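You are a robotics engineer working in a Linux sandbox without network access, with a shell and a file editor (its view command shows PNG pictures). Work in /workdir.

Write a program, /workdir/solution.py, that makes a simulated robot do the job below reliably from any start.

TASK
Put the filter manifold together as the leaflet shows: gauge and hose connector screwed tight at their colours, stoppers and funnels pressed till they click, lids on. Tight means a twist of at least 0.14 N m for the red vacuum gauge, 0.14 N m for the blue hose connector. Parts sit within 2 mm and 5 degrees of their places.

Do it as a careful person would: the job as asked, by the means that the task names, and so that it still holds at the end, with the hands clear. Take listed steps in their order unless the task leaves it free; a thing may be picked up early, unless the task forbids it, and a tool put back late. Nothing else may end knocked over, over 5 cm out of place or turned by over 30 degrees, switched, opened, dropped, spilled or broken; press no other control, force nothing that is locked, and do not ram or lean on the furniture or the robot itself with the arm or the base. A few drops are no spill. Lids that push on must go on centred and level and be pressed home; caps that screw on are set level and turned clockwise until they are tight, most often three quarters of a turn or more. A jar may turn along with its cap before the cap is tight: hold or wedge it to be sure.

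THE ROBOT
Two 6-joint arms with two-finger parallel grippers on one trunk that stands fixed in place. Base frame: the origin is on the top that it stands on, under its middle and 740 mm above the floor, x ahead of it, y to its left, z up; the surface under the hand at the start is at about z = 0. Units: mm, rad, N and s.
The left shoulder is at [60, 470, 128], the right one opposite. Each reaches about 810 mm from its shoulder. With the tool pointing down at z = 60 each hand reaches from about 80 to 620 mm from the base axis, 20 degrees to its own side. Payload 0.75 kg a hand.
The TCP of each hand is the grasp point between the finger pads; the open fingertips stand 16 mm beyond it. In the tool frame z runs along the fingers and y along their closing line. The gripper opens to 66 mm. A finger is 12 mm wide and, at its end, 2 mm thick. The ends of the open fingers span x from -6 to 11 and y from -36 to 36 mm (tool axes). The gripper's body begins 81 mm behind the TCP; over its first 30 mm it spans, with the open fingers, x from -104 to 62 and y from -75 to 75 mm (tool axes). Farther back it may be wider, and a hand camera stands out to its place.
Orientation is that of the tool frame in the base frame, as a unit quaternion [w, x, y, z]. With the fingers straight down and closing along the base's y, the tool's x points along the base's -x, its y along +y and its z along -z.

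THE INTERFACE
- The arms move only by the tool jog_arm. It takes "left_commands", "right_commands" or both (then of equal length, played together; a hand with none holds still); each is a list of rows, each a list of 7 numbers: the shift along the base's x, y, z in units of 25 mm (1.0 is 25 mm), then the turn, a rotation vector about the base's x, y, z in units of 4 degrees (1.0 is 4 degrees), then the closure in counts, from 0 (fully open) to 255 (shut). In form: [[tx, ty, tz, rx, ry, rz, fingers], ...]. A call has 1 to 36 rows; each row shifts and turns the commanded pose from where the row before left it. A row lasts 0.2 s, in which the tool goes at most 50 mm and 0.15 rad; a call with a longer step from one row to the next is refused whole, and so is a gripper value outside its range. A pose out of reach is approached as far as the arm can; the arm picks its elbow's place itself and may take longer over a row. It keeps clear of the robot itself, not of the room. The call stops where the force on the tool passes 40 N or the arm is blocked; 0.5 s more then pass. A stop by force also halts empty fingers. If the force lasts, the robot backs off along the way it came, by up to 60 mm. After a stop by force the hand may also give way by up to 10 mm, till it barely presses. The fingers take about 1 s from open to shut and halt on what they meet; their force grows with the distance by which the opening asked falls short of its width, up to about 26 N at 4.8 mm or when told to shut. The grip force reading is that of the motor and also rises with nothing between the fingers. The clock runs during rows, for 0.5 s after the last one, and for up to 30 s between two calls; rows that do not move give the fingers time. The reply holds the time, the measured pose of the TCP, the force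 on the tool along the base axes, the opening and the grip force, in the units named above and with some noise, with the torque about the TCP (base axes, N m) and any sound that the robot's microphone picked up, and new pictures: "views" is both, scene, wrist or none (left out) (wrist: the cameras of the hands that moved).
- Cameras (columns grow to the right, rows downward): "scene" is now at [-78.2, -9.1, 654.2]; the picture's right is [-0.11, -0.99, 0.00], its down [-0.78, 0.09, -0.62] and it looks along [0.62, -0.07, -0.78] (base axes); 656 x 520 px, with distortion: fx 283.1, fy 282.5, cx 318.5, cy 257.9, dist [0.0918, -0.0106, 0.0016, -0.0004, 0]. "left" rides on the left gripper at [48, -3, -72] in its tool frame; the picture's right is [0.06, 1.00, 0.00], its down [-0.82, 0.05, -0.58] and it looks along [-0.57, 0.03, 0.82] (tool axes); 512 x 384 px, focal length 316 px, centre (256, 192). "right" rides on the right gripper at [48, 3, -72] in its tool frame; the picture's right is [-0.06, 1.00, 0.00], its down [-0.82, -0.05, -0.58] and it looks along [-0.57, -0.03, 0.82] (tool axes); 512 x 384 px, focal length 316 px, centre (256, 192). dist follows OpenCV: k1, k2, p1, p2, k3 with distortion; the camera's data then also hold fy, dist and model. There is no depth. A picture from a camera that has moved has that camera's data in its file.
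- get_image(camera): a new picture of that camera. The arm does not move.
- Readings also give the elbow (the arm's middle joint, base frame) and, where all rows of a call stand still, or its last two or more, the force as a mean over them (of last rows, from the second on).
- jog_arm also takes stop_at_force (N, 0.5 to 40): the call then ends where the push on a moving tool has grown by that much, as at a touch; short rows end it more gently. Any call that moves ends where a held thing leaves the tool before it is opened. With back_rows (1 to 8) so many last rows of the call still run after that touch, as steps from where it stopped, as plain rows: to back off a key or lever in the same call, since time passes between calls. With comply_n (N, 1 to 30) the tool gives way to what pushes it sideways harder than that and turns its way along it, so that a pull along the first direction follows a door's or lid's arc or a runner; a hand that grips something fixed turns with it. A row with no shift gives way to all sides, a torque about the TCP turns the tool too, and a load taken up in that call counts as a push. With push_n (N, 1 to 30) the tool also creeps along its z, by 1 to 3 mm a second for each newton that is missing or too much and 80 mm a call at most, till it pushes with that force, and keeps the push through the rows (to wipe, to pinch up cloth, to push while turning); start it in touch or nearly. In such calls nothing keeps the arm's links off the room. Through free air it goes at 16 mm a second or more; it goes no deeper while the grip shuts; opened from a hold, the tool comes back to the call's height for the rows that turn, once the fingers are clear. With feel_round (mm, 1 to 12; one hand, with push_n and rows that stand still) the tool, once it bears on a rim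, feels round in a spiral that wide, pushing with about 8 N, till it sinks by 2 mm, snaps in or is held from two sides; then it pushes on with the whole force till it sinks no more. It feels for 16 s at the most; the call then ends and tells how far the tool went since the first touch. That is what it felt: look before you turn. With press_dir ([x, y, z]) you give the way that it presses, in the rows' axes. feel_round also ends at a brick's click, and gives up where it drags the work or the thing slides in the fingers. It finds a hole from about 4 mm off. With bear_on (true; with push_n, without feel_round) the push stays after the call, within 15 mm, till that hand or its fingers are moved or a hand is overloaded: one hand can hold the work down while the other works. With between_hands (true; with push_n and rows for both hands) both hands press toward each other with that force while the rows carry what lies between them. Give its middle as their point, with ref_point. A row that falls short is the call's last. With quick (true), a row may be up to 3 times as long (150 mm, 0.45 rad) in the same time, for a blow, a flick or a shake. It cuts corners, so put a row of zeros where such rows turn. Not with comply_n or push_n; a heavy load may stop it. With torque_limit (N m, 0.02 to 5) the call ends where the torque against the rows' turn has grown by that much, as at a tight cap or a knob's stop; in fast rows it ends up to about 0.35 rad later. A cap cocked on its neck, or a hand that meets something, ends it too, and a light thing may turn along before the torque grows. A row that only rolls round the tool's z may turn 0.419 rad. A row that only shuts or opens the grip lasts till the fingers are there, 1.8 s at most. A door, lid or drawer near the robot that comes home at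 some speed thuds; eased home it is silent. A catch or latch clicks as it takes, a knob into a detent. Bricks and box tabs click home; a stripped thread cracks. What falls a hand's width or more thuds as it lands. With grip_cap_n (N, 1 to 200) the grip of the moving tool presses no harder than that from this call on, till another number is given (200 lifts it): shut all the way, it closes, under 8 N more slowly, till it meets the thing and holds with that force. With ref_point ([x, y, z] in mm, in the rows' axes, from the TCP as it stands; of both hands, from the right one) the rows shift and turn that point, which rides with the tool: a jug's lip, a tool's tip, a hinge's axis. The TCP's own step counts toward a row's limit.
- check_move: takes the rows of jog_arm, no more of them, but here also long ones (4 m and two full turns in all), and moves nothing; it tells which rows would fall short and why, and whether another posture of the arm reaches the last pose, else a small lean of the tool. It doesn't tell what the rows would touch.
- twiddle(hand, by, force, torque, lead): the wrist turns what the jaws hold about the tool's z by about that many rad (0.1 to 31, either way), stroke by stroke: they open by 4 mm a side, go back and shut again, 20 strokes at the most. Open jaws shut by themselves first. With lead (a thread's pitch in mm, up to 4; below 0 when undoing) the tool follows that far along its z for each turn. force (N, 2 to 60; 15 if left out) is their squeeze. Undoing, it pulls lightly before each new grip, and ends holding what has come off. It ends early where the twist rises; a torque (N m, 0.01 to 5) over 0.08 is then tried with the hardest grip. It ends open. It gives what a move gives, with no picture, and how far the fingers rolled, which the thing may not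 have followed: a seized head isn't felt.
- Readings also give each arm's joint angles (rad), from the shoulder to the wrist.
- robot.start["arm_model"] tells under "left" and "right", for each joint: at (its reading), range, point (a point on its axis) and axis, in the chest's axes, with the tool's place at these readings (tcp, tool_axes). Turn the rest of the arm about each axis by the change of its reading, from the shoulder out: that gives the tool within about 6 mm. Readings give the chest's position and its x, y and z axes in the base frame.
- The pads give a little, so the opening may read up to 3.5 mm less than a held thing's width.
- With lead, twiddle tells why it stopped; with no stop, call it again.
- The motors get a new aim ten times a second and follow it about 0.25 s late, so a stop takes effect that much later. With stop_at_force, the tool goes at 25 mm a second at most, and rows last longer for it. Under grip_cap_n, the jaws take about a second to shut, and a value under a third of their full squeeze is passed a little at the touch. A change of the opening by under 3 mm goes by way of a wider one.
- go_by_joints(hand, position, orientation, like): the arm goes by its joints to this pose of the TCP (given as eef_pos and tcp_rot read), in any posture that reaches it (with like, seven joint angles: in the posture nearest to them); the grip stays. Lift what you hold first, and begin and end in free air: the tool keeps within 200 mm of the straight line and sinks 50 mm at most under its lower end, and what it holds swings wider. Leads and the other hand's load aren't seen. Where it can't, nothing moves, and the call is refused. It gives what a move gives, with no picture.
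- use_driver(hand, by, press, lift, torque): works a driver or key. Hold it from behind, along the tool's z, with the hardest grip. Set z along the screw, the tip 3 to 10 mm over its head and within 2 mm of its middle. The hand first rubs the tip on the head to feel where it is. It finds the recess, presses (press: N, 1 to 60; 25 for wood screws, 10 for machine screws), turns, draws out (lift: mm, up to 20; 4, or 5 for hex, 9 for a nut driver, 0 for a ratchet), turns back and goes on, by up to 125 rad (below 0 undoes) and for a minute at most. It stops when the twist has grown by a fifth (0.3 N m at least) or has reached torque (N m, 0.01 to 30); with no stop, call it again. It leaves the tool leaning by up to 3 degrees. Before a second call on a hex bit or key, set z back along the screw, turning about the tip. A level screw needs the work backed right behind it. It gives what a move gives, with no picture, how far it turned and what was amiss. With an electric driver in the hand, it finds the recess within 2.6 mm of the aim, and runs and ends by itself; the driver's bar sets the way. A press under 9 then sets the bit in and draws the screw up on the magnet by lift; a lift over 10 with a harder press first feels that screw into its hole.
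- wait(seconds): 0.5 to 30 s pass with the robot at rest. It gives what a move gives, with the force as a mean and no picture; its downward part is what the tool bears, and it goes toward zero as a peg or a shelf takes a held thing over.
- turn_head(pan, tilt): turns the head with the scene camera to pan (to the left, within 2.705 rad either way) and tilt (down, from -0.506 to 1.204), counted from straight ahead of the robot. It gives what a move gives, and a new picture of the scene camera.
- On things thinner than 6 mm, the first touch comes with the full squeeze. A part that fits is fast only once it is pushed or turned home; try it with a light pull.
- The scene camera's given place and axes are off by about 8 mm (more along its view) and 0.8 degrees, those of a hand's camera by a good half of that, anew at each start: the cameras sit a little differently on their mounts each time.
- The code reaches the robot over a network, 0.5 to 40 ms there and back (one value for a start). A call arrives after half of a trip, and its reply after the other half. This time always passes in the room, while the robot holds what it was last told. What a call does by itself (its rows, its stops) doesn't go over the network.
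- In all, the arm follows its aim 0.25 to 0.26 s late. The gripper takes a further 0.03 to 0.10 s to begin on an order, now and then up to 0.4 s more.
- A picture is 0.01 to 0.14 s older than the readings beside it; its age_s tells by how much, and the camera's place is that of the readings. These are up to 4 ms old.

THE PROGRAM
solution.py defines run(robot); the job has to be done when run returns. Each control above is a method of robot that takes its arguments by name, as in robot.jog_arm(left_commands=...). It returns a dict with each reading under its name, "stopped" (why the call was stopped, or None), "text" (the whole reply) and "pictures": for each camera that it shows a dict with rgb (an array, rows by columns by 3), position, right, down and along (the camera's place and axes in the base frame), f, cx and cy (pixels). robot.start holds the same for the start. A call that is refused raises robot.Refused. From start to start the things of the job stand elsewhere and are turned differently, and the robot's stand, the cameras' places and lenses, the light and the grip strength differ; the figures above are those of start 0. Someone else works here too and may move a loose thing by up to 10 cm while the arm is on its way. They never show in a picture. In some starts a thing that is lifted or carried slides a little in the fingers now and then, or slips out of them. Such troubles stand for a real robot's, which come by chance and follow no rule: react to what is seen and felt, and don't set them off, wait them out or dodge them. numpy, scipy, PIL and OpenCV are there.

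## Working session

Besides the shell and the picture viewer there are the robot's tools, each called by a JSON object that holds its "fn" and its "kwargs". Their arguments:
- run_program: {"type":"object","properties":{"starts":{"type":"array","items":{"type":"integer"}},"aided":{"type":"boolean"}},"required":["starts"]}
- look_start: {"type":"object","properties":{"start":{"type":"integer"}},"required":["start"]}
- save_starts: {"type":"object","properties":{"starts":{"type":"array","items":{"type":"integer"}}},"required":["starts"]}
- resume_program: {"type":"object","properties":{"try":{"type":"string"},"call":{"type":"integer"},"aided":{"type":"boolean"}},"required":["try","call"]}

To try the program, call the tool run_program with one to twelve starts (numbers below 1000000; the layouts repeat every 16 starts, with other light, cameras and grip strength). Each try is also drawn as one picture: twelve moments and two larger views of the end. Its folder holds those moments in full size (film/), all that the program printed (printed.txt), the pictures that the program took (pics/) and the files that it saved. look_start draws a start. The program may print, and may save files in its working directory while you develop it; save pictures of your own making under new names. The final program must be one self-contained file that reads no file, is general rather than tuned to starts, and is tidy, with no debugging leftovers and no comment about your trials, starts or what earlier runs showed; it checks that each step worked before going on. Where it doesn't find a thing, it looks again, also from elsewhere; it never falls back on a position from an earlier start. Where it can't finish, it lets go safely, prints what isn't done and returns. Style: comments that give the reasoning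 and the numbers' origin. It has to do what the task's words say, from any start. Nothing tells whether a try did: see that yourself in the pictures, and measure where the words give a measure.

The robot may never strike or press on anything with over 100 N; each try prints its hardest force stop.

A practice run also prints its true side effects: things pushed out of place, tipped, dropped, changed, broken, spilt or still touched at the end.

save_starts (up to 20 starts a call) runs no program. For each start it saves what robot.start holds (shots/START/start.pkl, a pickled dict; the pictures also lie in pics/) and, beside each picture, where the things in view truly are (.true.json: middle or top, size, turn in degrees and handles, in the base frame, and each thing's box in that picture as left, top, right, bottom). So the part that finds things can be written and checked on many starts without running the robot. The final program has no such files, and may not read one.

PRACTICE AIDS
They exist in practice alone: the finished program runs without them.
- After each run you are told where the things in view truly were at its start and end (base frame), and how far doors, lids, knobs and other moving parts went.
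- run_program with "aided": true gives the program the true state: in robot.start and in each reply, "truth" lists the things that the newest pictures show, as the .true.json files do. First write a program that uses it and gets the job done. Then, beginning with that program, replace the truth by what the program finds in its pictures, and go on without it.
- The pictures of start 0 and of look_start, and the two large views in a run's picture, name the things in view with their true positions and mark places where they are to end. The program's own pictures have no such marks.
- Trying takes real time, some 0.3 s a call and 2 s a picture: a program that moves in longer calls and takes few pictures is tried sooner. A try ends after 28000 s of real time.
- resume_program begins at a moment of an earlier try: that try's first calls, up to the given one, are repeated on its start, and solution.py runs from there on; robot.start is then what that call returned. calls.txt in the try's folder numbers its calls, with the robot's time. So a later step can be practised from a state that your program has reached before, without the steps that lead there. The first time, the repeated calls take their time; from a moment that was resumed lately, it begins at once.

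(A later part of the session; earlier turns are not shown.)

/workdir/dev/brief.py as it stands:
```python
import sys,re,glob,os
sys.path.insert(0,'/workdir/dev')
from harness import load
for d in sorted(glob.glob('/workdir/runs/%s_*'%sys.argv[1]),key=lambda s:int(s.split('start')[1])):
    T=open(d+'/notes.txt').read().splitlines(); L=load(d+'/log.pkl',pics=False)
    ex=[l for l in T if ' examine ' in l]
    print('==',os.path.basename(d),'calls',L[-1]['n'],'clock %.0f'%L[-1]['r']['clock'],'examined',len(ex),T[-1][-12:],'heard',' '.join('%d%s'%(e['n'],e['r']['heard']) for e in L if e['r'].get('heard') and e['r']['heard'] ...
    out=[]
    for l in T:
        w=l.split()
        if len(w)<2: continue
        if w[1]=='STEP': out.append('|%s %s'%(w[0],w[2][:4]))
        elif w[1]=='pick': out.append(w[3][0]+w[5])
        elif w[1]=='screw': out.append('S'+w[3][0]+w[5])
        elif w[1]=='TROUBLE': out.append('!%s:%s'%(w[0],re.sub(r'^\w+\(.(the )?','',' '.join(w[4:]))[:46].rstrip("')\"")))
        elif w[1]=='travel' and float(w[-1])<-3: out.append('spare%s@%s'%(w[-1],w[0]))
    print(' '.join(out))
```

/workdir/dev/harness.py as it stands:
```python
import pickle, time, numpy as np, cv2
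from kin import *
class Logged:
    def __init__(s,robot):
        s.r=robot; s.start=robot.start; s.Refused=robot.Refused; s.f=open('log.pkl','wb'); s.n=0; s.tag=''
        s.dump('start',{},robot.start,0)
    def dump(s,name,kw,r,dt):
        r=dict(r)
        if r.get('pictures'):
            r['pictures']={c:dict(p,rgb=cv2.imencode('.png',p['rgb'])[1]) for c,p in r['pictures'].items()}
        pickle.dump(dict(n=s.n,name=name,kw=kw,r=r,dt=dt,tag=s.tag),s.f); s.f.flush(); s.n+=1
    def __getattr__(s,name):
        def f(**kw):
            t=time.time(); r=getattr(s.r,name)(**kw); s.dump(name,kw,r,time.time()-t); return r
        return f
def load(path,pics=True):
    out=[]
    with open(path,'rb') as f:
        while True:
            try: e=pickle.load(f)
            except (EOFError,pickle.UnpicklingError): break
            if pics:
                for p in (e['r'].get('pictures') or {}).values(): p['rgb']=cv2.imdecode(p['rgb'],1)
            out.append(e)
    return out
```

{"fn": "run_program", "kwargs": {"starts": [81,83,84,86,89,94,91,92,88,80,87,95], "aided": true}}

```text
start 81: the program ran to its end; ended at 1593 s after 729 calls; force stops 0; side effects: none; picture: runs/020_start81/film.png
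truly, at the start (base frame, mm): steel manifold middle [303.0, -147.0, 38.0], turned -8.0 degrees; filter base middle [624.0, 207.0, 25.0], turned -164.0 degrees; glass frit middle [367.0, 323.0, 17.0], turned -90.0 degrees; funnel lid middle [367.0, -307.0, 19.0], turned -90.0 degrees; filter base middle [610.0, 327.0, 25.0], turned -101.0 degrees; glass frit middle [367.0, 235.0, 17.0], turned -90.0 degrees; funnel lid middle [367.0, -395.0, 19.0], turned -90.0 degrees; filter base middle [335.0, -1.0, 25.0], turned -24.0 degrees; glass frit middle [367.0, 147.0, 17.0], turned -90.0 degrees; funnel lid middle [355.0, -556.0, 16.0], turned 89.0 degrees; blue stopper middle [233.0, 253.0, 15.0], turned -165.0 degrees; filter funnel middle [455.0, -307.0, 45.0], turned -90.0 degrees; blue stopper middle [183.0, 166.0, 13.0], turned 134.0 degrees; filter funnel middle [517.0, -405.0, 42.0], turned 13.0 degrees; blue stopper middle [187.0, 68.0, 13.0], turned -61.0 degrees; filter funnel middle [628.0, -430.0, 39.0], turned -12.0 degrees
truly, at the end (base frame, mm): steel manifold middle [303.0, -151.0, 38.0], turned -9.0 degrees; filter base middle [303.0, -152.0, 85.0], turned 171.0 degrees; glass frit middle [303.0, -151.0, 111.0], turned -24.0 degrees; funnel lid middle [222.0, -140.0, 186.0], turned -53.0 degrees; filter base middle [384.0, -164.0, 85.0], turned 144.0 degrees; glass frit middle [384.0, -164.0, 111.0], turned 171.0 degrees; funnel lid middle [303.0, -152.0, 186.0], turned -53.0 degrees; filter base middle [222.0, -140.0, 85.0], turned 43.0 degrees; funnel lid middle [384.0, -164.0, 186.0], turned 121.0 degrees; filter funnel middle [222.0, -140.0, 142.0], turned -50.0 degrees; filter funnel middle [303.0, -152.0, 142.0], turned 47.0 degrees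; blue stopper middle [384.0, -164.0, 74.0], turned -9.0 degrees; filter funnel middle [384.0, -164.0, 142.0], turned -6.0 degrees; red vacuum gauge middle [167.0, -131.0, 73.0], turned -28.0 degrees; blue hose connector middle [438.0, -172.0, 77.0], turned -73.0 degrees; blue coupling middle [233.0, -642.0, 14.0], turned -114.0 degrees
Trying again: the lid is not where it was
The manifold is assembled.

start 83: the program ran to its end; ended at 1598 s after 742 calls; force stops 0; side effects: none; picture: runs/020_start83/film.png
truly, at the start (base frame, mm): steel manifold middle [330.0, -80.0, 38.0], turned -90.0 degrees; filter base middle [446.0, 378.0, 25.0], turned -150.0 degrees; glass frit middle [367.0, 323.0, 17.0], turned -90.0 degrees; funnel lid middle [367.0, -307.0, 19.0], turned -90.0 degrees; filter base middle [577.0, 222.0, 25.0], turned -103.0 degrees; glass frit middle [367.0, 235.0, 17.0], turned -90.0 degrees; funnel lid middle [367.0, -395.0, 19.0], turned -90.0 degrees; filter base middle [239.0, 371.0, 25.0], turned 21.0 degrees; glass frit middle [367.0, 147.0, 17.0], turned -90.0 degrees; funnel lid middle [347.0, -487.0, 19.0], turned -5.0 degrees; blue stopper middle [313.0, 293.0, 19.0], turned 89.0 degrees; filter funnel middle [448.0, -187.0, 39.0], turned -116.0 degrees; blue stopper middle [282.0, 235.0, 19.0], turned -90.0 degrees; filter funnel middle [485.0, -396.0, 45.0], turned -5.0 degrees; blue stopper middle [147.0, 155.0, 13.0], turned 68.0 degrees; filter funnel middle [442.0, -519.0, 45.0], turned -123.0 degrees
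truly, at the end (base frame, mm): steel manifold middle [330.0, -80.0, 38.0], turned -90.0 degrees; filter base middle [329.0, -162.0, 85.0], turned 45.0 degrees; glass frit middle [330.0, 1.0, 111.0], turned -138.0 degrees; funnel lid middle [330.0, 2.0, 186.0], turned -92.0 degrees; filter base middle [329.0, -80.0, 85.0], turned -146.0 degrees; glass frit middle [330.0, -80.0, 111.0], turned -169.0 degrees; funnel lid middle [330.0, -163.0, 186.0], turned -58.0 degrees; filter base middle [330.0, 1.0, 85.0], turned -12.0 degrees; glass frit middle [330.0, -162.0, 111.0], turned 10.0 degrees; funnel lid middle [330.0, -79.0, 186.0], turned 145.0 degrees; blue stopper middle [330.0, 2.0, 74.0], turned 55.0 degrees; filter funnel middle [329.0, -80.0, 142.0], turned -100.0 degrees; blue stopper middle [330.0, -80.0, 74.0], turned -165.0 degrees; filter funnel middle [330.0, 1.0, 142.0], turned 54.0 degrees; blue stopper middle [329.0, -162.0, 74.0], turned 37.0 degrees; filter funnel middle [329.0, -162.0, 142.0], turned -62.0 degrees
Trying again: stopped in row 9 (right hand): the held thing left the tool; the commanded pose is now the measured one
Trying again: stopped in row 7 (left hand): the held thing left the tool; the commanded pose is now the measured one
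The manifold is assembled.

start 84: the program ran to its end; ended at 1415 s after 606 calls; force stops 0; side effects: none; picture: runs/020_start84/film.png
truly, at the start (base frame, mm): steel manifold middle [329.0, -116.0, 38.0], turned 24.0 degrees; filter base middle [465.0, 386.0, 25.0], turned -176.0 degrees; glass frit middle [367.0, 323.0, 17.0], turned -90.0 degrees; funnel lid middle [367.0, -307.0, 19.0], turned -90.0 degrees; filter base middle [595.0, 244.0, 25.0], turned -88.0 degrees; glass frit middle [367.0, 235.0, 17.0], turned -90.0 degrees; funnel lid middle [367.0, -395.0, 19.0], turned -90.0 degrees; filter base middle [348.0, 58.0, 25.0], turned 56.0 degrees; glass frit middle [367.0, 147.0, 17.0], turned -90.0 degrees; funnel lid middle [389.0, -479.0, 19.0], turned -96.0 degrees; blue stopper middle [202.0, 351.0, 13.0], turned 149.0 degrees; filter funnel middle [455.0, -307.0, 45.0], turned -90.0 degrees; blue stopper middle [292.0, 206.0, 19.0], turned -104.0 degrees; filter funnel middle [517.0, -399.0, 43.0], turned -118.0 degrees; blue stopper middle [167.0, 100.0, 13.0], turned -131.0 degrees; filter funnel middle [497.0, -529.0, 42.0], turned -91.0 degrees
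truly, at the end (base frame, mm): steel manifold middle [330.0, -120.0, 38.0], turned 24.0 degrees; filter base middle [405.0, -87.0, 85.0], turned -108.0 degrees; glass frit middle [405.0, -87.0, 111.0], turned -7.0 degrees; funnel lid middle [256.0, -153.0, 186.0], turned -51.0 degrees; filter base middle [330.0, -120.0, 85.0], turned -108.0 degrees; glass frit middle [330.0, -120.0, 111.0], turned -7.0 degrees; funnel lid middle [330.0, -120.0, 186.0], turned -36.0 degrees; funnel lid middle [405.0, -87.0, 186.0], turned -43.0 degrees; blue stopper middle [330.0, -120.0, 74.0], turned -157.0 degrees; filter funnel middle [255.0, -153.0, 142.0], turned -50.0 degrees; blue stopper middle [405.0, -87.0, 74.0], turned -4.0 degrees; filter funnel middle [405.0, -87.0, 142.0], turned -78.0 degrees; filter funnel middle [330.0, -120.0, 142.0], turned -20.0 degrees; red vacuum gauge middle [205.0, -175.0, 73.0], turned -158.0 degrees; blue hose connector middle [456.0, -65.0, 77.0], turned 12.0 degrees; blue coupling middle [250.0, -635.0, 14.0], turned -126.0 degrees
The manifold is assembled.

start 86: the program ran to its end; ended at 1822 s after 865 calls; force stops 0; side effects: none; picture: runs/020_start86/film.png
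truly, at the start (base frame, mm): steel manifold middle [336.0, -68.0, 38.0], turned -173.0 degrees; filter base middle [196.0, 293.0, 25.0], turned -111.0 degrees; glass frit middle [375.0, 374.0, 17.0], turned -88.0 degrees; funnel lid middle [367.0, -257.0, 19.0], turned -90.0 degrees; filter base middle [493.0, 335.0, 31.0], turned 102.0 degrees; glass frit middle [378.0, 286.0, 17.0], turned -88.0 degrees; funnel lid middle [367.0, -345.0, 19.0], turned -90.0 degrees; filter base middle [500.0, 416.0, 31.0], turned -114.0 degrees; glass frit middle [381.0, 198.0, 17.0], turned -88.0 degrees; funnel lid middle [388.0, -474.0, 19.0], turned 18.0 degrees; blue stopper middle [270.0, 342.0, 19.0], turned 123.0 degrees; filter funnel middle [624.0, -304.0, 39.0], turned 116.0 degrees; blue stopper middle [272.0, 209.0, 19.0], turned 17.0 degrees; filter funnel middle [455.0, -345.0, 45.0], turned -90.0 degrees; blue stopper middle [181.0, 78.0, 13.0], turned -144.0 degrees; filter funnel middle [631.0, -412.0, 39.0], turned -54.0 degrees
truly, at the end (base frame, mm): steel manifold middle [328.0, -98.0, 38.0], turned 180.0 degrees; filter base middle [410.0, -99.0, 85.0], turned 145.0 degrees; glass frit middle [411.0, -98.0, 111.0], turned 123.0 degrees; funnel lid middle [328.0, -100.0, 186.0], turned -77.0 degrees; funnel lid middle [246.0, -99.0, 186.0], turned -45.0 degrees; funnel lid middle [411.0, -98.0, 186.0], turned 59.0 degrees; filter funnel middle [410.0, -99.0, 142.0], turned 71.0 degrees; filter funnel middle [246.0, -98.0, 142.0], turned -34.0 degrees; filter funnel middle [328.0, -99.0, 142.0], turned -9.0 degrees; red vacuum gauge middle [465.0, -99.0, 73.0], turned -49.0 degrees; blue hose connector middle [191.0, -98.0, 77.0], turned 176.0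 degrees; yellow coupling middle [250.0, -632.0, 14.0], turned -126.0 degrees; blue coupling middle [250.0, -585.0, 14.0], turned -126.0 degrees; red coupling middle [250.0, 572.0, 14.0], turned 51.0 degrees; red coupling middle [250.0, -538.0, 14.0], turned -126.0 degrees; yellow coupling middle [250.0, 525.0, 14.0], turned 51.0 degrees
Trying again: the gauge is not where it was
Trying again: the funnel misses its seat
Trying again: the funnel misses its seat
The manifold is assembled.

start 89: the program ran to its end; ended at 1481 s after 694 calls; force stops 0; side effects: none; picture: runs/020_start89/film.png
truly, at the start (base frame, mm): steel manifold middle [340.0, -172.0, 38.0], turned 3.0 degrees; filter base middle [460.0, 39.0, 25.0], turned 165.0 degrees; glass frit middle [367.0, 323.0, 17.0], turned -90.0 degrees; funnel lid middle [367.0, -307.0, 19.0], turned -90.0 degrees; filter base middle [482.0, 293.0, 31.0], turned 39.0 degrees; glass frit middle [367.0, 235.0, 17.0], turned -90.0 degrees; funnel lid middle [367.0, -395.0, 19.0], turned -90.0 degrees; filter base middle [374.0, -39.0, 25.0], turned 45.0 degrees; glass frit middle [367.0, 147.0, 17.0], turned -90.0 degrees; funnel lid middle [367.0, -483.0, 19.0], turned -90.0 degrees; blue stopper middle [176.0, 332.0, 13.0], turned 35.0 degrees; filter funnel middle [455.0, -307.0, 45.0], turned -90.0 degrees; blue stopper middle [259.0, 175.0, 19.0], turned 6.0 degrees; filter funnel middle [560.0, -453.0, 39.0], turned -145.0 degrees; blue stopper middle [149.0, 70.0, 13.0], turned 67.0 degrees; filter funnel middle [466.0, -523.0, 45.0], turned -104.0 degrees
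truly, at the end (base frame, mm): steel manifold middle [340.0, -174.0, 38.0], turned 3.0 degrees; glass frit middle [421.0, -170.0, 111.0], turned 139.0 degrees; funnel lid middle [340.0, -174.0, 186.0], turned -55.0 degrees; funnel lid middle [421.0, -170.0, 186.0], turned -102.0 degrees; funnel lid middle [258.0, -178.0, 186.0], turned -27.0 degrees; blue stopper middle [258.0, -178.0, 74.0], turned -156.0 degrees; filter funnel middle [340.0, -174.0, 142.0], turned -72.0 degrees; blue stopper middle [340.0, -174.0, 74.0], turned -127.0 degrees; filter funnel middle [421.0, -170.0, 142.0], turned -113.0 degrees; blue stopper middle [422.0, -170.0, 74.0], turned 23.0 degrees; filter funnel middle [258.0, -178.0, 142.0], turned -49.0 degrees; red vacuum gauge middle [203.0, -181.0, 73.0], turned 95.0 degrees; blue coupling middle [250.0, -635.0, 14.0], turned -126.0 degrees; red coupling middle [250.0, -588.0, 14.0], turned -126.0 degrees; yellow coupling middle [250.0, -682.0, 14.0], turned -126.0 degrees; red coupling middle [250.0, 522.0, 14.0], turned 51.0 degrees
The manifold is assembled.

start 94: the program ran to its end; ended at 1503 s after 656 calls; force stops 0; side effects: none; picture: runs/020_start94/film.png
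truly, at the start (base frame, mm): steel manifold middle [286.0, -32.0, 38.0], turned -90.0 degrees; filter base middle [423.0, 119.0, 25.0], turned 54.0 degrees; glass frit middle [317.0, 373.0, 17.0], turned -90.0 degrees; funnel lid middle [317.0, -257.0, 19.0], turned -90.0 degrees; filter base middle [429.0, 211.0, 31.0], turned 48.0 degrees; glass frit middle [317.0, 285.0, 17.0], turned -90.0 degrees; funnel lid middle [317.0, -345.0, 19.0], turned -90.0 degrees; filter base middle [156.0, 77.0, 25.0], turned -134.0 degrees; glass frit middle [317.0, 197.0, 17.0], turned -90.0 degrees; funnel lid middle [316.0, -467.0, 19.0], turned -22.0 degrees; blue stopper middle [236.0, 400.0, 19.0], turned -11.0 degrees; filter funnel middle [413.0, -152.0, 39.0], turned -166.0 degrees; blue stopper middle [171.0, 264.0, 15.0], turned -40.0 degrees; filter funnel middle [431.0, -341.0, 45.0], turned -108.0 degrees; blue stopper middle [90.0, 184.0, 13.0], turned -113.0 degrees; filter funnel middle [421.0, -480.0, 44.0], turned -142.0 degrees
truly, at the end (base frame, mm): steel manifold middle [283.0, -32.0, 38.0], turned -90.0 degrees; funnel lid middle [283.0, 50.0, 186.0], turned -105.0 degrees; funnel lid middle [283.0, -114.0, 186.0], turned -76.0 degrees; funnel lid middle [283.0, -33.0, 186.0], turned 39.0 degrees; blue stopper middle [283.0, -32.0, 74.0], turned -56.0 degrees; filter funnel middle [284.0, -32.0, 142.0], turned -45.0 degrees; blue stopper middle [283.0, 50.0, 74.0], turned -130.0 degrees; filter funnel middle [283.0, 50.0, 142.0], turned -66.0 degrees; blue stopper middle [283.0, -114.0, 74.0], turned -113.0 degrees; filter funnel middle [284.0, -114.0, 142.0], turned -68.0 degrees; red vacuum gauge middle [283.0, 105.0, 73.0], turned 172.0 degrees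; blue hose connector middle [284.0, -169.0, 77.0], turned 129.0 degrees; yellow coupling middle [200.0, -632.0, 14.0], turned -126.0 degrees; yellow hose middle [380.0, -632.0, 10.0]; blue coupling middle [200.0, -585.0, 14.0], turned -126.0 degrees; blue hose middle [380.0, -585.0, 10.0]
Trying again: the lid is not where it was
The manifold is assembled.

start 91: the program ran to its end; ended at 1485 s after 668 calls; force stops 0; side effects: none; picture: runs/020_start91/film.png
truly, at the start (base frame, mm): steel manifold middle [284.0, -82.0, 38.0], turned -91.0 degrees; filter base middle [424.0, 304.0, 31.0], turned 5.0 degrees; glass frit middle [317.0, 323.0, 17.0], turned -90.0 degrees; funnel lid middle [317.0, -307.0, 19.0], turned -90.0 degrees; filter base middle [511.0, 260.0, 25.0], turned -67.0 degrees; glass frit middle [317.0, 235.0, 17.0], turned -90.0 degrees; funnel lid middle [317.0, -395.0, 19.0], turned -90.0 degrees; filter base middle [395.0, 51.0, 25.0], turned 75.0 degrees; glass frit middle [317.0, 147.0, 17.0], turned -90.0 degrees; funnel lid middle [311.0, -519.0, 19.0], turned -152.0 degrees; blue stopper middle [258.0, 338.0, 19.0], turned 56.0 degrees; filter funnel middle [417.0, -253.0, 44.0], turned 141.0 degrees; blue stopper middle [227.0, 274.0, 19.0], turned -136.0 degrees; filter funnel middle [405.0, -395.0, 45.0], turned -90.0 degrees; blue stopper middle [201.0, 149.0, 19.0], turned -17.0 degrees; red vacuum gauge middle [116.0, -258.0, 21.0], turned 107.0 degrees
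truly, at the end (base frame, mm): steel manifold middle [283.0, -82.0, 38.0], turned -91.0 degrees; filter base middle [285.0, 1.0, 85.0], turned 64.0 degrees; glass frit middle [284.0, 0.0, 111.0], turned 165.0 degrees; funnel lid middle [285.0, 0.0, 186.0], turned -77.0 degrees; filter base middle [283.0, -82.0, 85.0], turned -111.0 degrees; glass frit middle [282.0, -164.0, 111.0], turned 149.0 degrees; funnel lid middle [282.0, -164.0, 186.0], turned -49.0 degrees; filter base middle [282.0, -164.0, 85.0], turned 56.0 degrees; glass frit middle [283.0, -82.0, 111.0], turned -135.0 degrees; funnel lid middle [284.0, -82.0, 186.0], turned -77.0 degrees; blue stopper middle [283.0, -82.0, 74.0], turned -5.0 degrees; filter funnel middle [282.0, -164.0, 142.0], turned 168.0 degrees; blue stopper middle [284.0, 0.0, 74.0], turned -153.0 degrees; filter funnel middle [285.0, 1.0, 142.0], turned -38.0 degrees; blue stopper middle [281.0, -163.0, 74.0], turned -34.0 degrees; filter funnel middle [283.0, -82.0, 142.0], turned -142.0 degrees
The manifold is assembled.

start 92: the program ran to its end; ended at 1496 s after 678 calls; force stops 0; side effects: none; picture: runs/020_start92/film.png
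truly, at the start (base frame, mm): steel manifold middle [323.0, -79.0, 38.0], turned -88.0 degrees; filter base middle [538.0, 317.0, 25.0], turned -123.0 degrees; glass frit middle [367.0, 323.0, 17.0], turned -90.0 degrees; funnel lid middle [393.0, -308.0, 19.0], turned 145.0 degrees; filter base middle [263.0, 168.0, 31.0], turned 20.0 degrees; glass frit middle [367.0, 235.0, 17.0], turned -90.0 degrees; funnel lid middle [367.0, -395.0, 19.0], turned -90.0 degrees; filter base middle [458.0, 112.0, 31.0], turned 164.0 degrees; glass frit middle [367.0, 147.0, 17.0], turned -90.0 degrees; funnel lid middle [367.0, -493.0, 19.0], turned -21.0 degrees; blue stopper middle [248.0, 380.0, 13.0], turned -143.0 degrees; filter funnel middle [469.0, -191.0, 39.0], turned 2.0 degrees; blue stopper middle [134.0, 197.0, 13.0], turned -51.0 degrees; filter funnel middle [455.0, -395.0, 45.0], turned -90.0 degrees; blue stopper middle [198.0, 211.0, 13.0], turned 96.0 degrees; filter funnel middle [455.0, -483.0, 45.0], turned -90.0 degrees
truly, at the end (base frame, mm): steel manifold middle [318.0, -80.0, 38.0], turned -88.0 degrees; filter base middle [318.0, -80.0, 85.0], turned -180.0 degrees; glass frit middle [316.0, 3.0, 111.0], turned -118.0 degrees; funnel lid middle [316.0, 3.0, 186.0], turned -139.0 degrees; filter base middle [321.0, -162.0, 85.0], turned -10.0 degrees; glass frit middle [322.0, -162.0, 111.0], turned 157.0 degrees; funnel lid middle [321.0, -161.0, 186.0], turned -59.0 degrees; filter base middle [316.0, 2.0, 85.0], turned 151.0 degrees; glass frit middle [318.0, -79.0, 111.0], turned -133.0 degrees; funnel lid middle [319.0, -81.0, 186.0], turned 71.0 degrees; blue stopper middle [318.0, -80.0, 74.0], turned 142.0 degrees; filter funnel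 middle [321.0, -162.0, 142.0], turned 14.0 degrees; blue stopper middle [321.0, -162.0, 74.0], turned -108.0 degrees; filter funnel middle [318.0, -80.0, 142.0], turned -42.0 degrees; blue stopper middle [316.0, 2.0, 74.0], turned 23.0 degrees; filter funnel middle [316.0, 2.0, 142.0], turned -12.0 degrees
Trying again: the gauge is not where it was
The manifold is assembled.

start 88: the program ran to its end; ended at 2121 s after 923 calls; force stops 0; side effects: none; picture: runs/020_start88/film.png
truly, at the start (base frame, mm): steel manifold middle [330.0, -30.0, 38.0], turned -90.0 degrees; filter base middle [429.0, 406.0, 31.0], turned -179.0 degrees; glass frit middle [367.0, 373.0, 17.0], turned -90.0 degrees; funnel lid middle [367.0, -257.0, 19.0], turned -90.0 degrees; filter base middle [441.0, -82.0, 25.0], turned 15.0 degrees; glass frit middle [367.0, 285.0, 17.0], turned -90.0 degrees; funnel lid middle [367.0, -345.0, 19.0], turned -90.0 degrees; filter base middle [443.0, 234.0, 31.0], turned -171.0 degrees; glass frit middle [367.0, 197.0, 17.0], turned -90.0 degrees; funnel lid middle [367.0, -433.0, 19.0], turned -90.0 degrees; blue stopper middle [232.0, 346.0, 15.0], turned -83.0 degrees; filter funnel middle [465.0, -189.0, 42.0], turned -41.0 degrees; blue stopper middle [250.0, 261.0, 19.0], turned 118.0 degrees; filter funnel middle [591.0, -343.0, 39.0], turned 152.0 degrees; blue stopper middle [194.0, 93.0, 13.0], turned -138.0 degrees; filter funnel middle [486.0, -483.0, 42.0], turned 82.0 degrees
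truly, at the end (base frame, mm): steel manifold middle [327.0, -29.0, 38.0], turned -89.0 degrees; funnel lid middle [327.0, -30.0, 186.0], turned -58.0 degrees; funnel lid middle [86.0, 104.0, 13.0], turned -28.0 degrees; funnel lid middle [325.0, 52.0, 186.0], turned 77.0 degrees; filter funnel middle [327.0, -29.0, 142.0], turned -21.0 degrees; filter funnel middle [325.0, 53.0, 142.0], turned -148.0 degrees; blue stopper middle [328.0, -111.0, 74.0], turned -165.0 degrees; filter funnel middle [328.0, -111.0, 142.0], turned 143.0 degrees; red vacuum gauge middle [324.0, 108.0, 73.0], turned 3.0 degrees; blue hose connector middle [329.0, -166.0, 77.0], turned -141.0 degrees; yellow coupling middle [250.0, -632.0, 14.0], turned -126.0 degrees; blue coupling middle [250.0, -585.0, 14.0], turned -126.0 degrees; red coupling middle [250.0, 572.0, 14.0], turned 51.0 degrees; red coupling middle [250.0, -538.0, 14.0], turned -126.0 degrees; yellow coupling middle [250.0, 525.0, 14.0], turned 51.0 degrees; yellow hose middle [430.0, -632.0, 10.0]
Trying again: no way to grip a base
Trying again: the base is not where it was
Trying again: the fingers missed the lid
Trying again: the lid is not where it was
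Trying again: no way to grip the lid
Trying again: the fingers missed the lid
Trying again: the fingers missed the lid
Trying again: the fingers missed the lid
Trying again: the fingers missed the lid
Trying again: the fingers missed the lid
Trying again: the fingers missed the lid
Trying again: the fingers missed the lid
Trying again: the fingers missed the lid
Trying again: the fingers missed the lid
Stopped: the lid will not go home
Not done: lid

start 80: the program ran to its end; ended at 1476 s after 621 calls; force stops 0; side effects: none; picture: runs/020_start80/film.png
truly, at the start (base frame, mm): steel manifold middle [336.0, -79.0, 38.0], turned -89.0 degrees; filter base middle [519.0, 387.0, 16.0], turned 92.0 degrees; glass frit middle [367.0, 323.0, 17.0], turned -90.0 degrees; funnel lid middle [367.0, -307.0, 19.0], turned -90.0 degrees; filter base middle [505.0, 199.0, 25.0], turned -52.0 degrees; glass frit middle [367.0, 235.0, 17.0], turned -90.0 degrees; funnel lid middle [406.0, -399.0, 19.0], turned 123.0 degrees; filter base middle [196.0, 26.0, 25.0], turned -180.0 degrees; glass frit middle [367.0, 147.0, 17.0], turned -90.0 degrees; funnel lid middle [367.0, -483.0, 19.0], turned -90.0 degrees; blue stopper middle [301.0, 378.0, 15.0], turned -84.0 degrees; filter funnel middle [465.0, -251.0, 43.0], turned 51.0 degrees; blue stopper middle [236.0, 238.0, 16.0], turned 36.0 degrees; filter funnel middle [613.0, -375.0, 39.0], turned -40.0 degrees; blue stopper middle [144.0, 130.0, 13.0], turned -47.0 degrees; filter funnel middle [647.0, -515.0, 39.0], turned -58.0 degrees
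truly, at the end (base frame, mm): steel manifold middle [331.0, -78.0, 38.0], turned -89.0 degrees; filter base middle [331.0, -78.0, 85.0], turned 62.0 degrees; glass frit middle [329.0, 4.0, 111.0], turned -133.0 degrees; funnel lid middle [333.0, -160.0, 186.0], turned -73.0 degrees; filter base middle [328.0, 3.0, 85.0], turned -80.0 degrees; glass frit middle [330.0, -79.0, 111.0], turned -147.0 degrees; funnel lid middle [327.0, 4.0, 186.0], turned 128.0 degrees; filter base middle [333.0, -160.0, 85.0], turned 152.0 degrees; glass frit middle [334.0, -160.0, 111.0], turned 9.0 degrees; funnel lid middle [330.0, -79.0, 186.0], turned 65.0 degrees; blue stopper middle [331.0, -78.0, 74.0], turned 157.0 degrees; filter funnel middle [331.0, -78.0, 142.0], turned 87.0 degrees; blue stopper middle [328.0, 4.0, 74.0], turned 127.0 degrees; filter funnel middle [333.0, -160.0, 142.0], turned 7.0 degrees; blue stopper middle [333.0, -160.0, 74.0], turned -91.0 degrees; filter funnel middle [328.0, 3.0, 142.0], turned 4.0 degrees
Trying again: the base is not where it was
The manifold is assembled.

start 87: the program ran to its end; ended at 1557 s after 698 calls; force stops 0; side effects: none; picture: runs/020_start87/film.png
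truly, at the start (base frame, mm): steel manifold middle [336.0, -61.0, 38.0], turned 18.0 degrees; filter base middle [620.0, 267.0, 25.0], turned -43.0 degrees; glass frit middle [367.0, 373.0, 17.0], turned -90.0 degrees; funnel lid middle [367.0, -257.0, 19.0], turned -90.0 degrees; filter base middle [465.0, 412.0, 31.0], turned -127.0 degrees; glass frit middle [367.0, 285.0, 17.0], turned -90.0 degrees; funnel lid middle [367.0, -345.0, 19.0], turned -90.0 degrees; filter base middle [292.0, 370.0, 31.0], turned 78.0 degrees; glass frit middle [367.0, 197.0, 17.0], turned -90.0 degrees; blue stopper middle [198.0, 404.0, 13.0], turned 99.0 degrees; filter funnel middle [449.0, -217.0, 45.0], turned 8.0 degrees; blue stopper middle [166.0, 274.0, 13.0], turned 143.0 degrees; filter funnel middle [512.0, -345.0, 43.0], turned 126.0 degrees; blue stopper middle [258.0, 222.0, 19.0], turned -56.0 degrees; filter funnel middle [475.0, -474.0, 43.0], turned -92.0 degrees; red vacuum gauge middle [217.0, -238.0, 21.0], turned 91.0 degrees
truly, at the end (base frame, mm): steel manifold middle [337.0, -74.0, 38.0], turned 15.0 degrees; glass frit middle [416.0, -52.0, 111.0], turned -13.0 degrees; funnel lid middle [415.0, -53.0, 186.0], turned -28.0 degrees; filter base middle [416.0, -52.0, 85.0], turned -53.0 degrees; glass frit middle [337.0, -74.0, 111.0], turned -164.0 degrees; funnel lid middle [336.0, -74.0, 186.0], turned -57.0 degrees; filter base middle [337.0, -74.0, 85.0], turned -102.0 degrees; funnel lid middle [258.0, -95.0, 186.0], turned -31.0 degrees; filter funnel middle [258.0, -96.0, 142.0], turned 38.0 degrees; filter funnel middle [337.0, -74.0, 142.0], turned 143.0 degrees; filter funnel middle [416.0, -52.0, 142.0], turned -29.0 degrees; red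 vacuum gauge middle [205.0, -110.0, 73.0], turned 119.0 degrees; blue hose connector middle [469.0, -38.0, 77.0], turned 129.0 degrees; yellow coupling middle [250.0, -632.0, 14.0], turned -126.0 degrees; red coupling middle [250.0, 572.0, 14.0], turned 51.0 degrees; blue coupling middle [250.0, -585.0, 14.0], turned -126.0 degrees
The manifold is assembled.

start 95: the program ran to its end; ended at 1398 s after 602 calls; force stops 0; side effects: none; picture: runs/020_start95/film.png
truly, at the start (base frame, mm): steel manifold middle [290.0, -24.0, 38.0], turned -88.0 degrees; filter base middle [414.0, 402.0, 31.0], turned -10.0 degrees; glass frit middle [317.0, 373.0, 17.0], turned -90.0 degrees; funnel lid middle [317.0, -257.0, 19.0], turned -90.0 degrees; filter base middle [105.0, 245.0, 25.0], turned -121.0 degrees; glass frit middle [317.0, 285.0, 17.0], turned -90.0 degrees; funnel lid middle [317.0, -345.0, 19.0], turned -90.0 degrees; filter base middle [165.0, 32.0, 25.0], turned 53.0 degrees; glass frit middle [317.0, 197.0, 17.0], turned -90.0 degrees; funnel lid middle [317.0, -433.0, 19.0], turned -90.0 degrees; blue stopper middle [232.0, 373.0, 19.0], turned -90.0 degrees; filter funnel middle [421.0, -132.0, 39.0], turned -101.0 degrees; blue stopper middle [246.0, 192.0, 19.0], turned 117.0 degrees; filter funnel middle [443.0, -346.0, 45.0], turned -46.0 degrees; blue stopper middle [113.0, 116.0, 13.0], turned -51.0 degrees; filter funnel middle [551.0, -445.0, 39.0], turned -38.0 degrees
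truly, at the end (base frame, mm): steel manifold middle [287.0, -23.0, 38.0], turned -87.0 degrees; funnel lid middle [283.0, 60.0, 186.0], turned 152.0 degrees; funnel lid middle [291.0, -105.0, 186.0], turned -71.0 degrees; funnel lid middle [287.0, -23.0, 186.0], turned -29.0 degrees; blue stopper middle [287.0, -23.0, 74.0], turned -115.0 degrees; filter funnel middle [282.0, 59.0, 142.0], turned -86.0 degrees; blue stopper middle [283.0, 59.0, 74.0], turned 98.0 degrees; filter funnel middle [291.0, -105.0, 142.0], turned 0.0 degrees; filter funnel middle [286.0, -23.0, 142.0], turned 24.0 degrees; red vacuum gauge middle [280.0, 114.0, 73.0], turned -44.0 degrees; blue hose connector middle [293.0, -160.0, 77.0], turned -66.0 degrees; yellow coupling middle [200.0, -632.0, 14.0], turned -126.0 degrees; yellow hose middle [380.0, -632.0, 10.0]; blue coupling middle [200.0, -585.0, 14.0], turned -126.0 degrees; red coupling middle [200.0, 572.0, 14.0], turned 51.0 degrees; blue hose middle [380.0, -585.0, 10.0]
The manifold is assembled.
```

```bash
cd /workdir/dev; python brief.py 020
```

```text
== 020_start80 calls 621 clock 1476 examined 21  END cpu 134 heard 
|21 gaug r20 Sl0 |141 conn r0 Sr0 |216 stop r20 |245 stop l20 |272 stop l10 |297 base r0 |326 base l40 |359 base r-80 !362:base is not where it was l10 |399 frit l40 |421 frit l20 |444 frit l10 |465 funn r20 |494 funn r0 |519 funn r10 |542 lid r20 |571 lid r0 |598 lid r0
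== 020_start81 calls 729 clock 1593 examined 18  END cpu 133 heard 
|21 gaug r0 Sr0 |137 conn r-90 r50 Sr0 |249 stop r0 r0 |292 stop r30 |319 stop l-30 |348 base r0 |375 base l40 |408 base l10 r0 |463 frit l30 |488 frit l0 r0 |532 frit l40 |554 funn r0 |578 funn r0 |604 funn r10 |636 lid r0 |664 lid r0 |689 lid r170 !690:lid is not where it was r0
== 020_start83 calls 742 clock 1598 examined 20  END cpu 134 heard 
|21 gaug r20 Sl0 |137 conn r90 r-40 !168:stopped in row 9 (right hand): the held thing  r60 Sr0 |263 stop r20 |288 stop l20 |315 stop l10 !324:stopped in row 7 (left hand): the held thing l l10 |362 base l40 |400 base l20 |437 base l10 |466 frit l40 |493 frit l20 |512 frit l10 |535 funn r20 |567 funn r0 |599 funn r0 |631 lid r20 |664 lid r0 |715 lid r0
== 020_start84 calls 606 clock 1415 examined 18  END cpu 101 heard 
|21 gaug r0 Sr0 |134 conn r10 Sr0 |209 stop r10 |235 stop l30 |261 stop l30 |291 base r10 |318 base l30 |350 base l40 |381 frit l30 |400 frit l30 |424 frit l30 |449 funn r0 |472 funn r10 |500 funn r0 |525 lid r10 |554 lid r0 |582 lid r0
== 020_start86 calls 865 clock 1822 examined 20  END cpu 114 heard 65thud 729pop 731pop 755pop 757pop
|21 gaug r20 !65:gauge is not where it was r-40 Sr7 |283 conn r-50 Sr0 |384 stop r10 |410 stop l-30 |435 stop l20 |462 base l20 |496 base l30 |531 base l40 |565 frit l20 |588 frit l30 |613 frit l40 |643 funn r0 |671 funn r10 |697 funn r-20 spare-7@706 !738:funnel misses its seat !760:funnel misses its seat |779 lid r0 |807 lid r0 |834 lid r10
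== 020_start87 calls 698 clock 1556 examined 18  END cpu 101 heard 
|21 gaug r-30 Sr0 |137 conn r20 Sr11 |272 stop l30 |299 stop l-20 |325 stop l20 |357 base l20 |399 base l-30 |430 base l30 |459 frit l20 |483 frit l20 |508 frit l30 |532 funn r0 |556 funn r0 |583 funn r20 |612 lid r20 |640 lid r10 |670 lid r0
== 020_start88 calls 923 clock 2121 examined 22  END cpu 182 heard 
|21 gaug r30 Sl0 |142 conn r0 Sr0 |219 stop r10 |244 stop l10 |275 stop l0 |301 base r20 |342 base !344:no way to grip a base l20 |377 base r90 !380:base is not where it was l30 |424 frit l30 |451 frit l10 |478 frit l0 |507 funn r20 |538 funn r10 |564 funn r0 |589 lid r30 |618 lid r10 |646 lid r180 l0 !667:fingers missed the lid l0 !677:lid is not where it was l0 !686:no way to grip the lid l180 spare-15@717 r0 !730:fingers missed the lid r0 !746:fingers missed the lid r0 !762:fingers missed the lid l180 r0 !802:fingers missed the lid r0 !818:fingers missed the lid r0 !834:fingers missed the lid l180 r0 !874:fingers missed the lid r0 !890:fingers missed the lid r0 !906:fingers missed the lid
== 020_start89 calls 694 clock 1481 examined 19  END cpu 110 heard 
|20 gaug r0 Sr0 |150 conn r0 Sr0 |230 stop r0 |260 stop r30 |287 stop l-40 |314 base r0 |341 base r30 |368 base l0 r0 |425 frit r30 |445 frit l0 r0 |487 frit l0 r0 |531 funn r0 |554 funn r0 |581 funn r0 |609 lid r0 |637 lid r0 |666 lid r0
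== 020_start91 calls 668 clock 1485 examined 20  END cpu 102 heard 
|21 gaug r10 Sl0 |150 conn r0 Sr0 |240 stop r20 |267 stop l20 |299 stop l0 |326 base r20 |355 base l20 |392 base l0 |422 frit l40 |450 frit l20 |482 frit l0 |505 funn r10 |533 funn r0 |558 funn r0 |586 lid r10 |615 lid r0 |642 lid r0
== 020_start92 calls 678 clock 1496 examined 21  END cpu 109 heard 465pop
|21 gaug r20 !71:gauge is not where it was r180 l0 Sl0 |171 conn r0 Sr0 |254 stop r30 |284 stop l20 |311 stop l0 |338 base r30 |365 base l20 |401 base l10 |434 frit l40 |467 frit l20 |495 frit l10 |516 funn r10 |554 funn r0 |580 funn r0 |604 lid r20 |627 lid r0 |654 lid r0
== 020_start94 calls 656 clock 1503 examined 23  END cpu 113 heard 
|21 gaug spare-37@66 spare-24@69 r20 Sl0 |150 conn r0 Sr0 |232 stop r30 spare-9@232 |257 stop l10 |284 stop l-20 |314 base r10 |345 base l10 |378 base l0 |405 frit l30 |426 frit l10 |446 frit l0 |466 funn r20 |496 funn r0 |522 funn r0 |547 lid r20 |579 lid r10 |614 lid r180 !615:lid is not where it was r0
== 020_start95 calls 602 clock 1398 examined 18  END cpu 103 heard 
|21 gaug r30 Sl0 |136 conn r0 Sr0 |210 stop r10 |235 stop l10 |261 stop l0 |286 base r0 |315 base l10 |342 base l0 |369 frit l30 |399 frit l10 |421 frit l0 |443 funn r20 |471 funn r10 |498 funn r0 |522 lid r-30 |547 lid r10 |575 lid r0
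```

```bash
cd /workdir; ls; ls dev dev/src; wc -l dev/src/*; ls runs | tail -15
```

```text
dev
mont.py
notes.txt
pics
runs
shots
solution.py
start0
tile.py
tmp
dev:
__pycache__
ba.py
brief.py
build.py
ck.py
colstat.py
devtail.py
e1.py
e2.py
e3.py
e4.py
ed.py
exp_util.py
fit3.py
fit_finger.py
fit_man.py
fit_parts.py
fit_parts2.py
fric.py
fric2.py
fric3.py
hand_meas.py
harness.py
heard.py
kcal.py
kerr.py
kfit.py
kin.py
lagfit.py
lagv.py
phys1.py
rect.py
show.py
sol.py
src
stiff.py
sweep1.py
sweep2.py
t_a.py
t_board.py
t_body.py
t_c.py
t_c2.py
t_cal.py
t_clue.py
t_empty.py
t_empty2.py
t_f.py
t_find.py
t_id2.py
t_id3.py
t_id3b.py
t_id4.py
t_ident.py
t_q.py
t_q2.py
t_q3.py
t_q4.py
t_stop.py
t_time.py
t_touch.py
vis0.py

dev/src:
10_geometry.py
20_shapes.py
25_parts.py
30_vision.py
35_finding.py
40_arm.py
50_plan.py
60_bench.py
70_job.py
   99 dev/src/10_geometry.py
  141 dev/src/20_shapes.py
   59 dev/src/25_parts.py
  172 dev/src/30_vision.py
  132 dev/src/35_finding.py
  272 dev/src/40_arm.py
   83 dev/src/50_plan.py
  333 dev/src/60_bench.py
  538 dev/src/70_job.py
 1829 total
017_start78
018_start73
019_start64
020_start80
020_start81
020_start83
020_start84
020_start86
020_start87
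020_start88
020_start89
020_start91
020_start92
020_start94
020_start95
```

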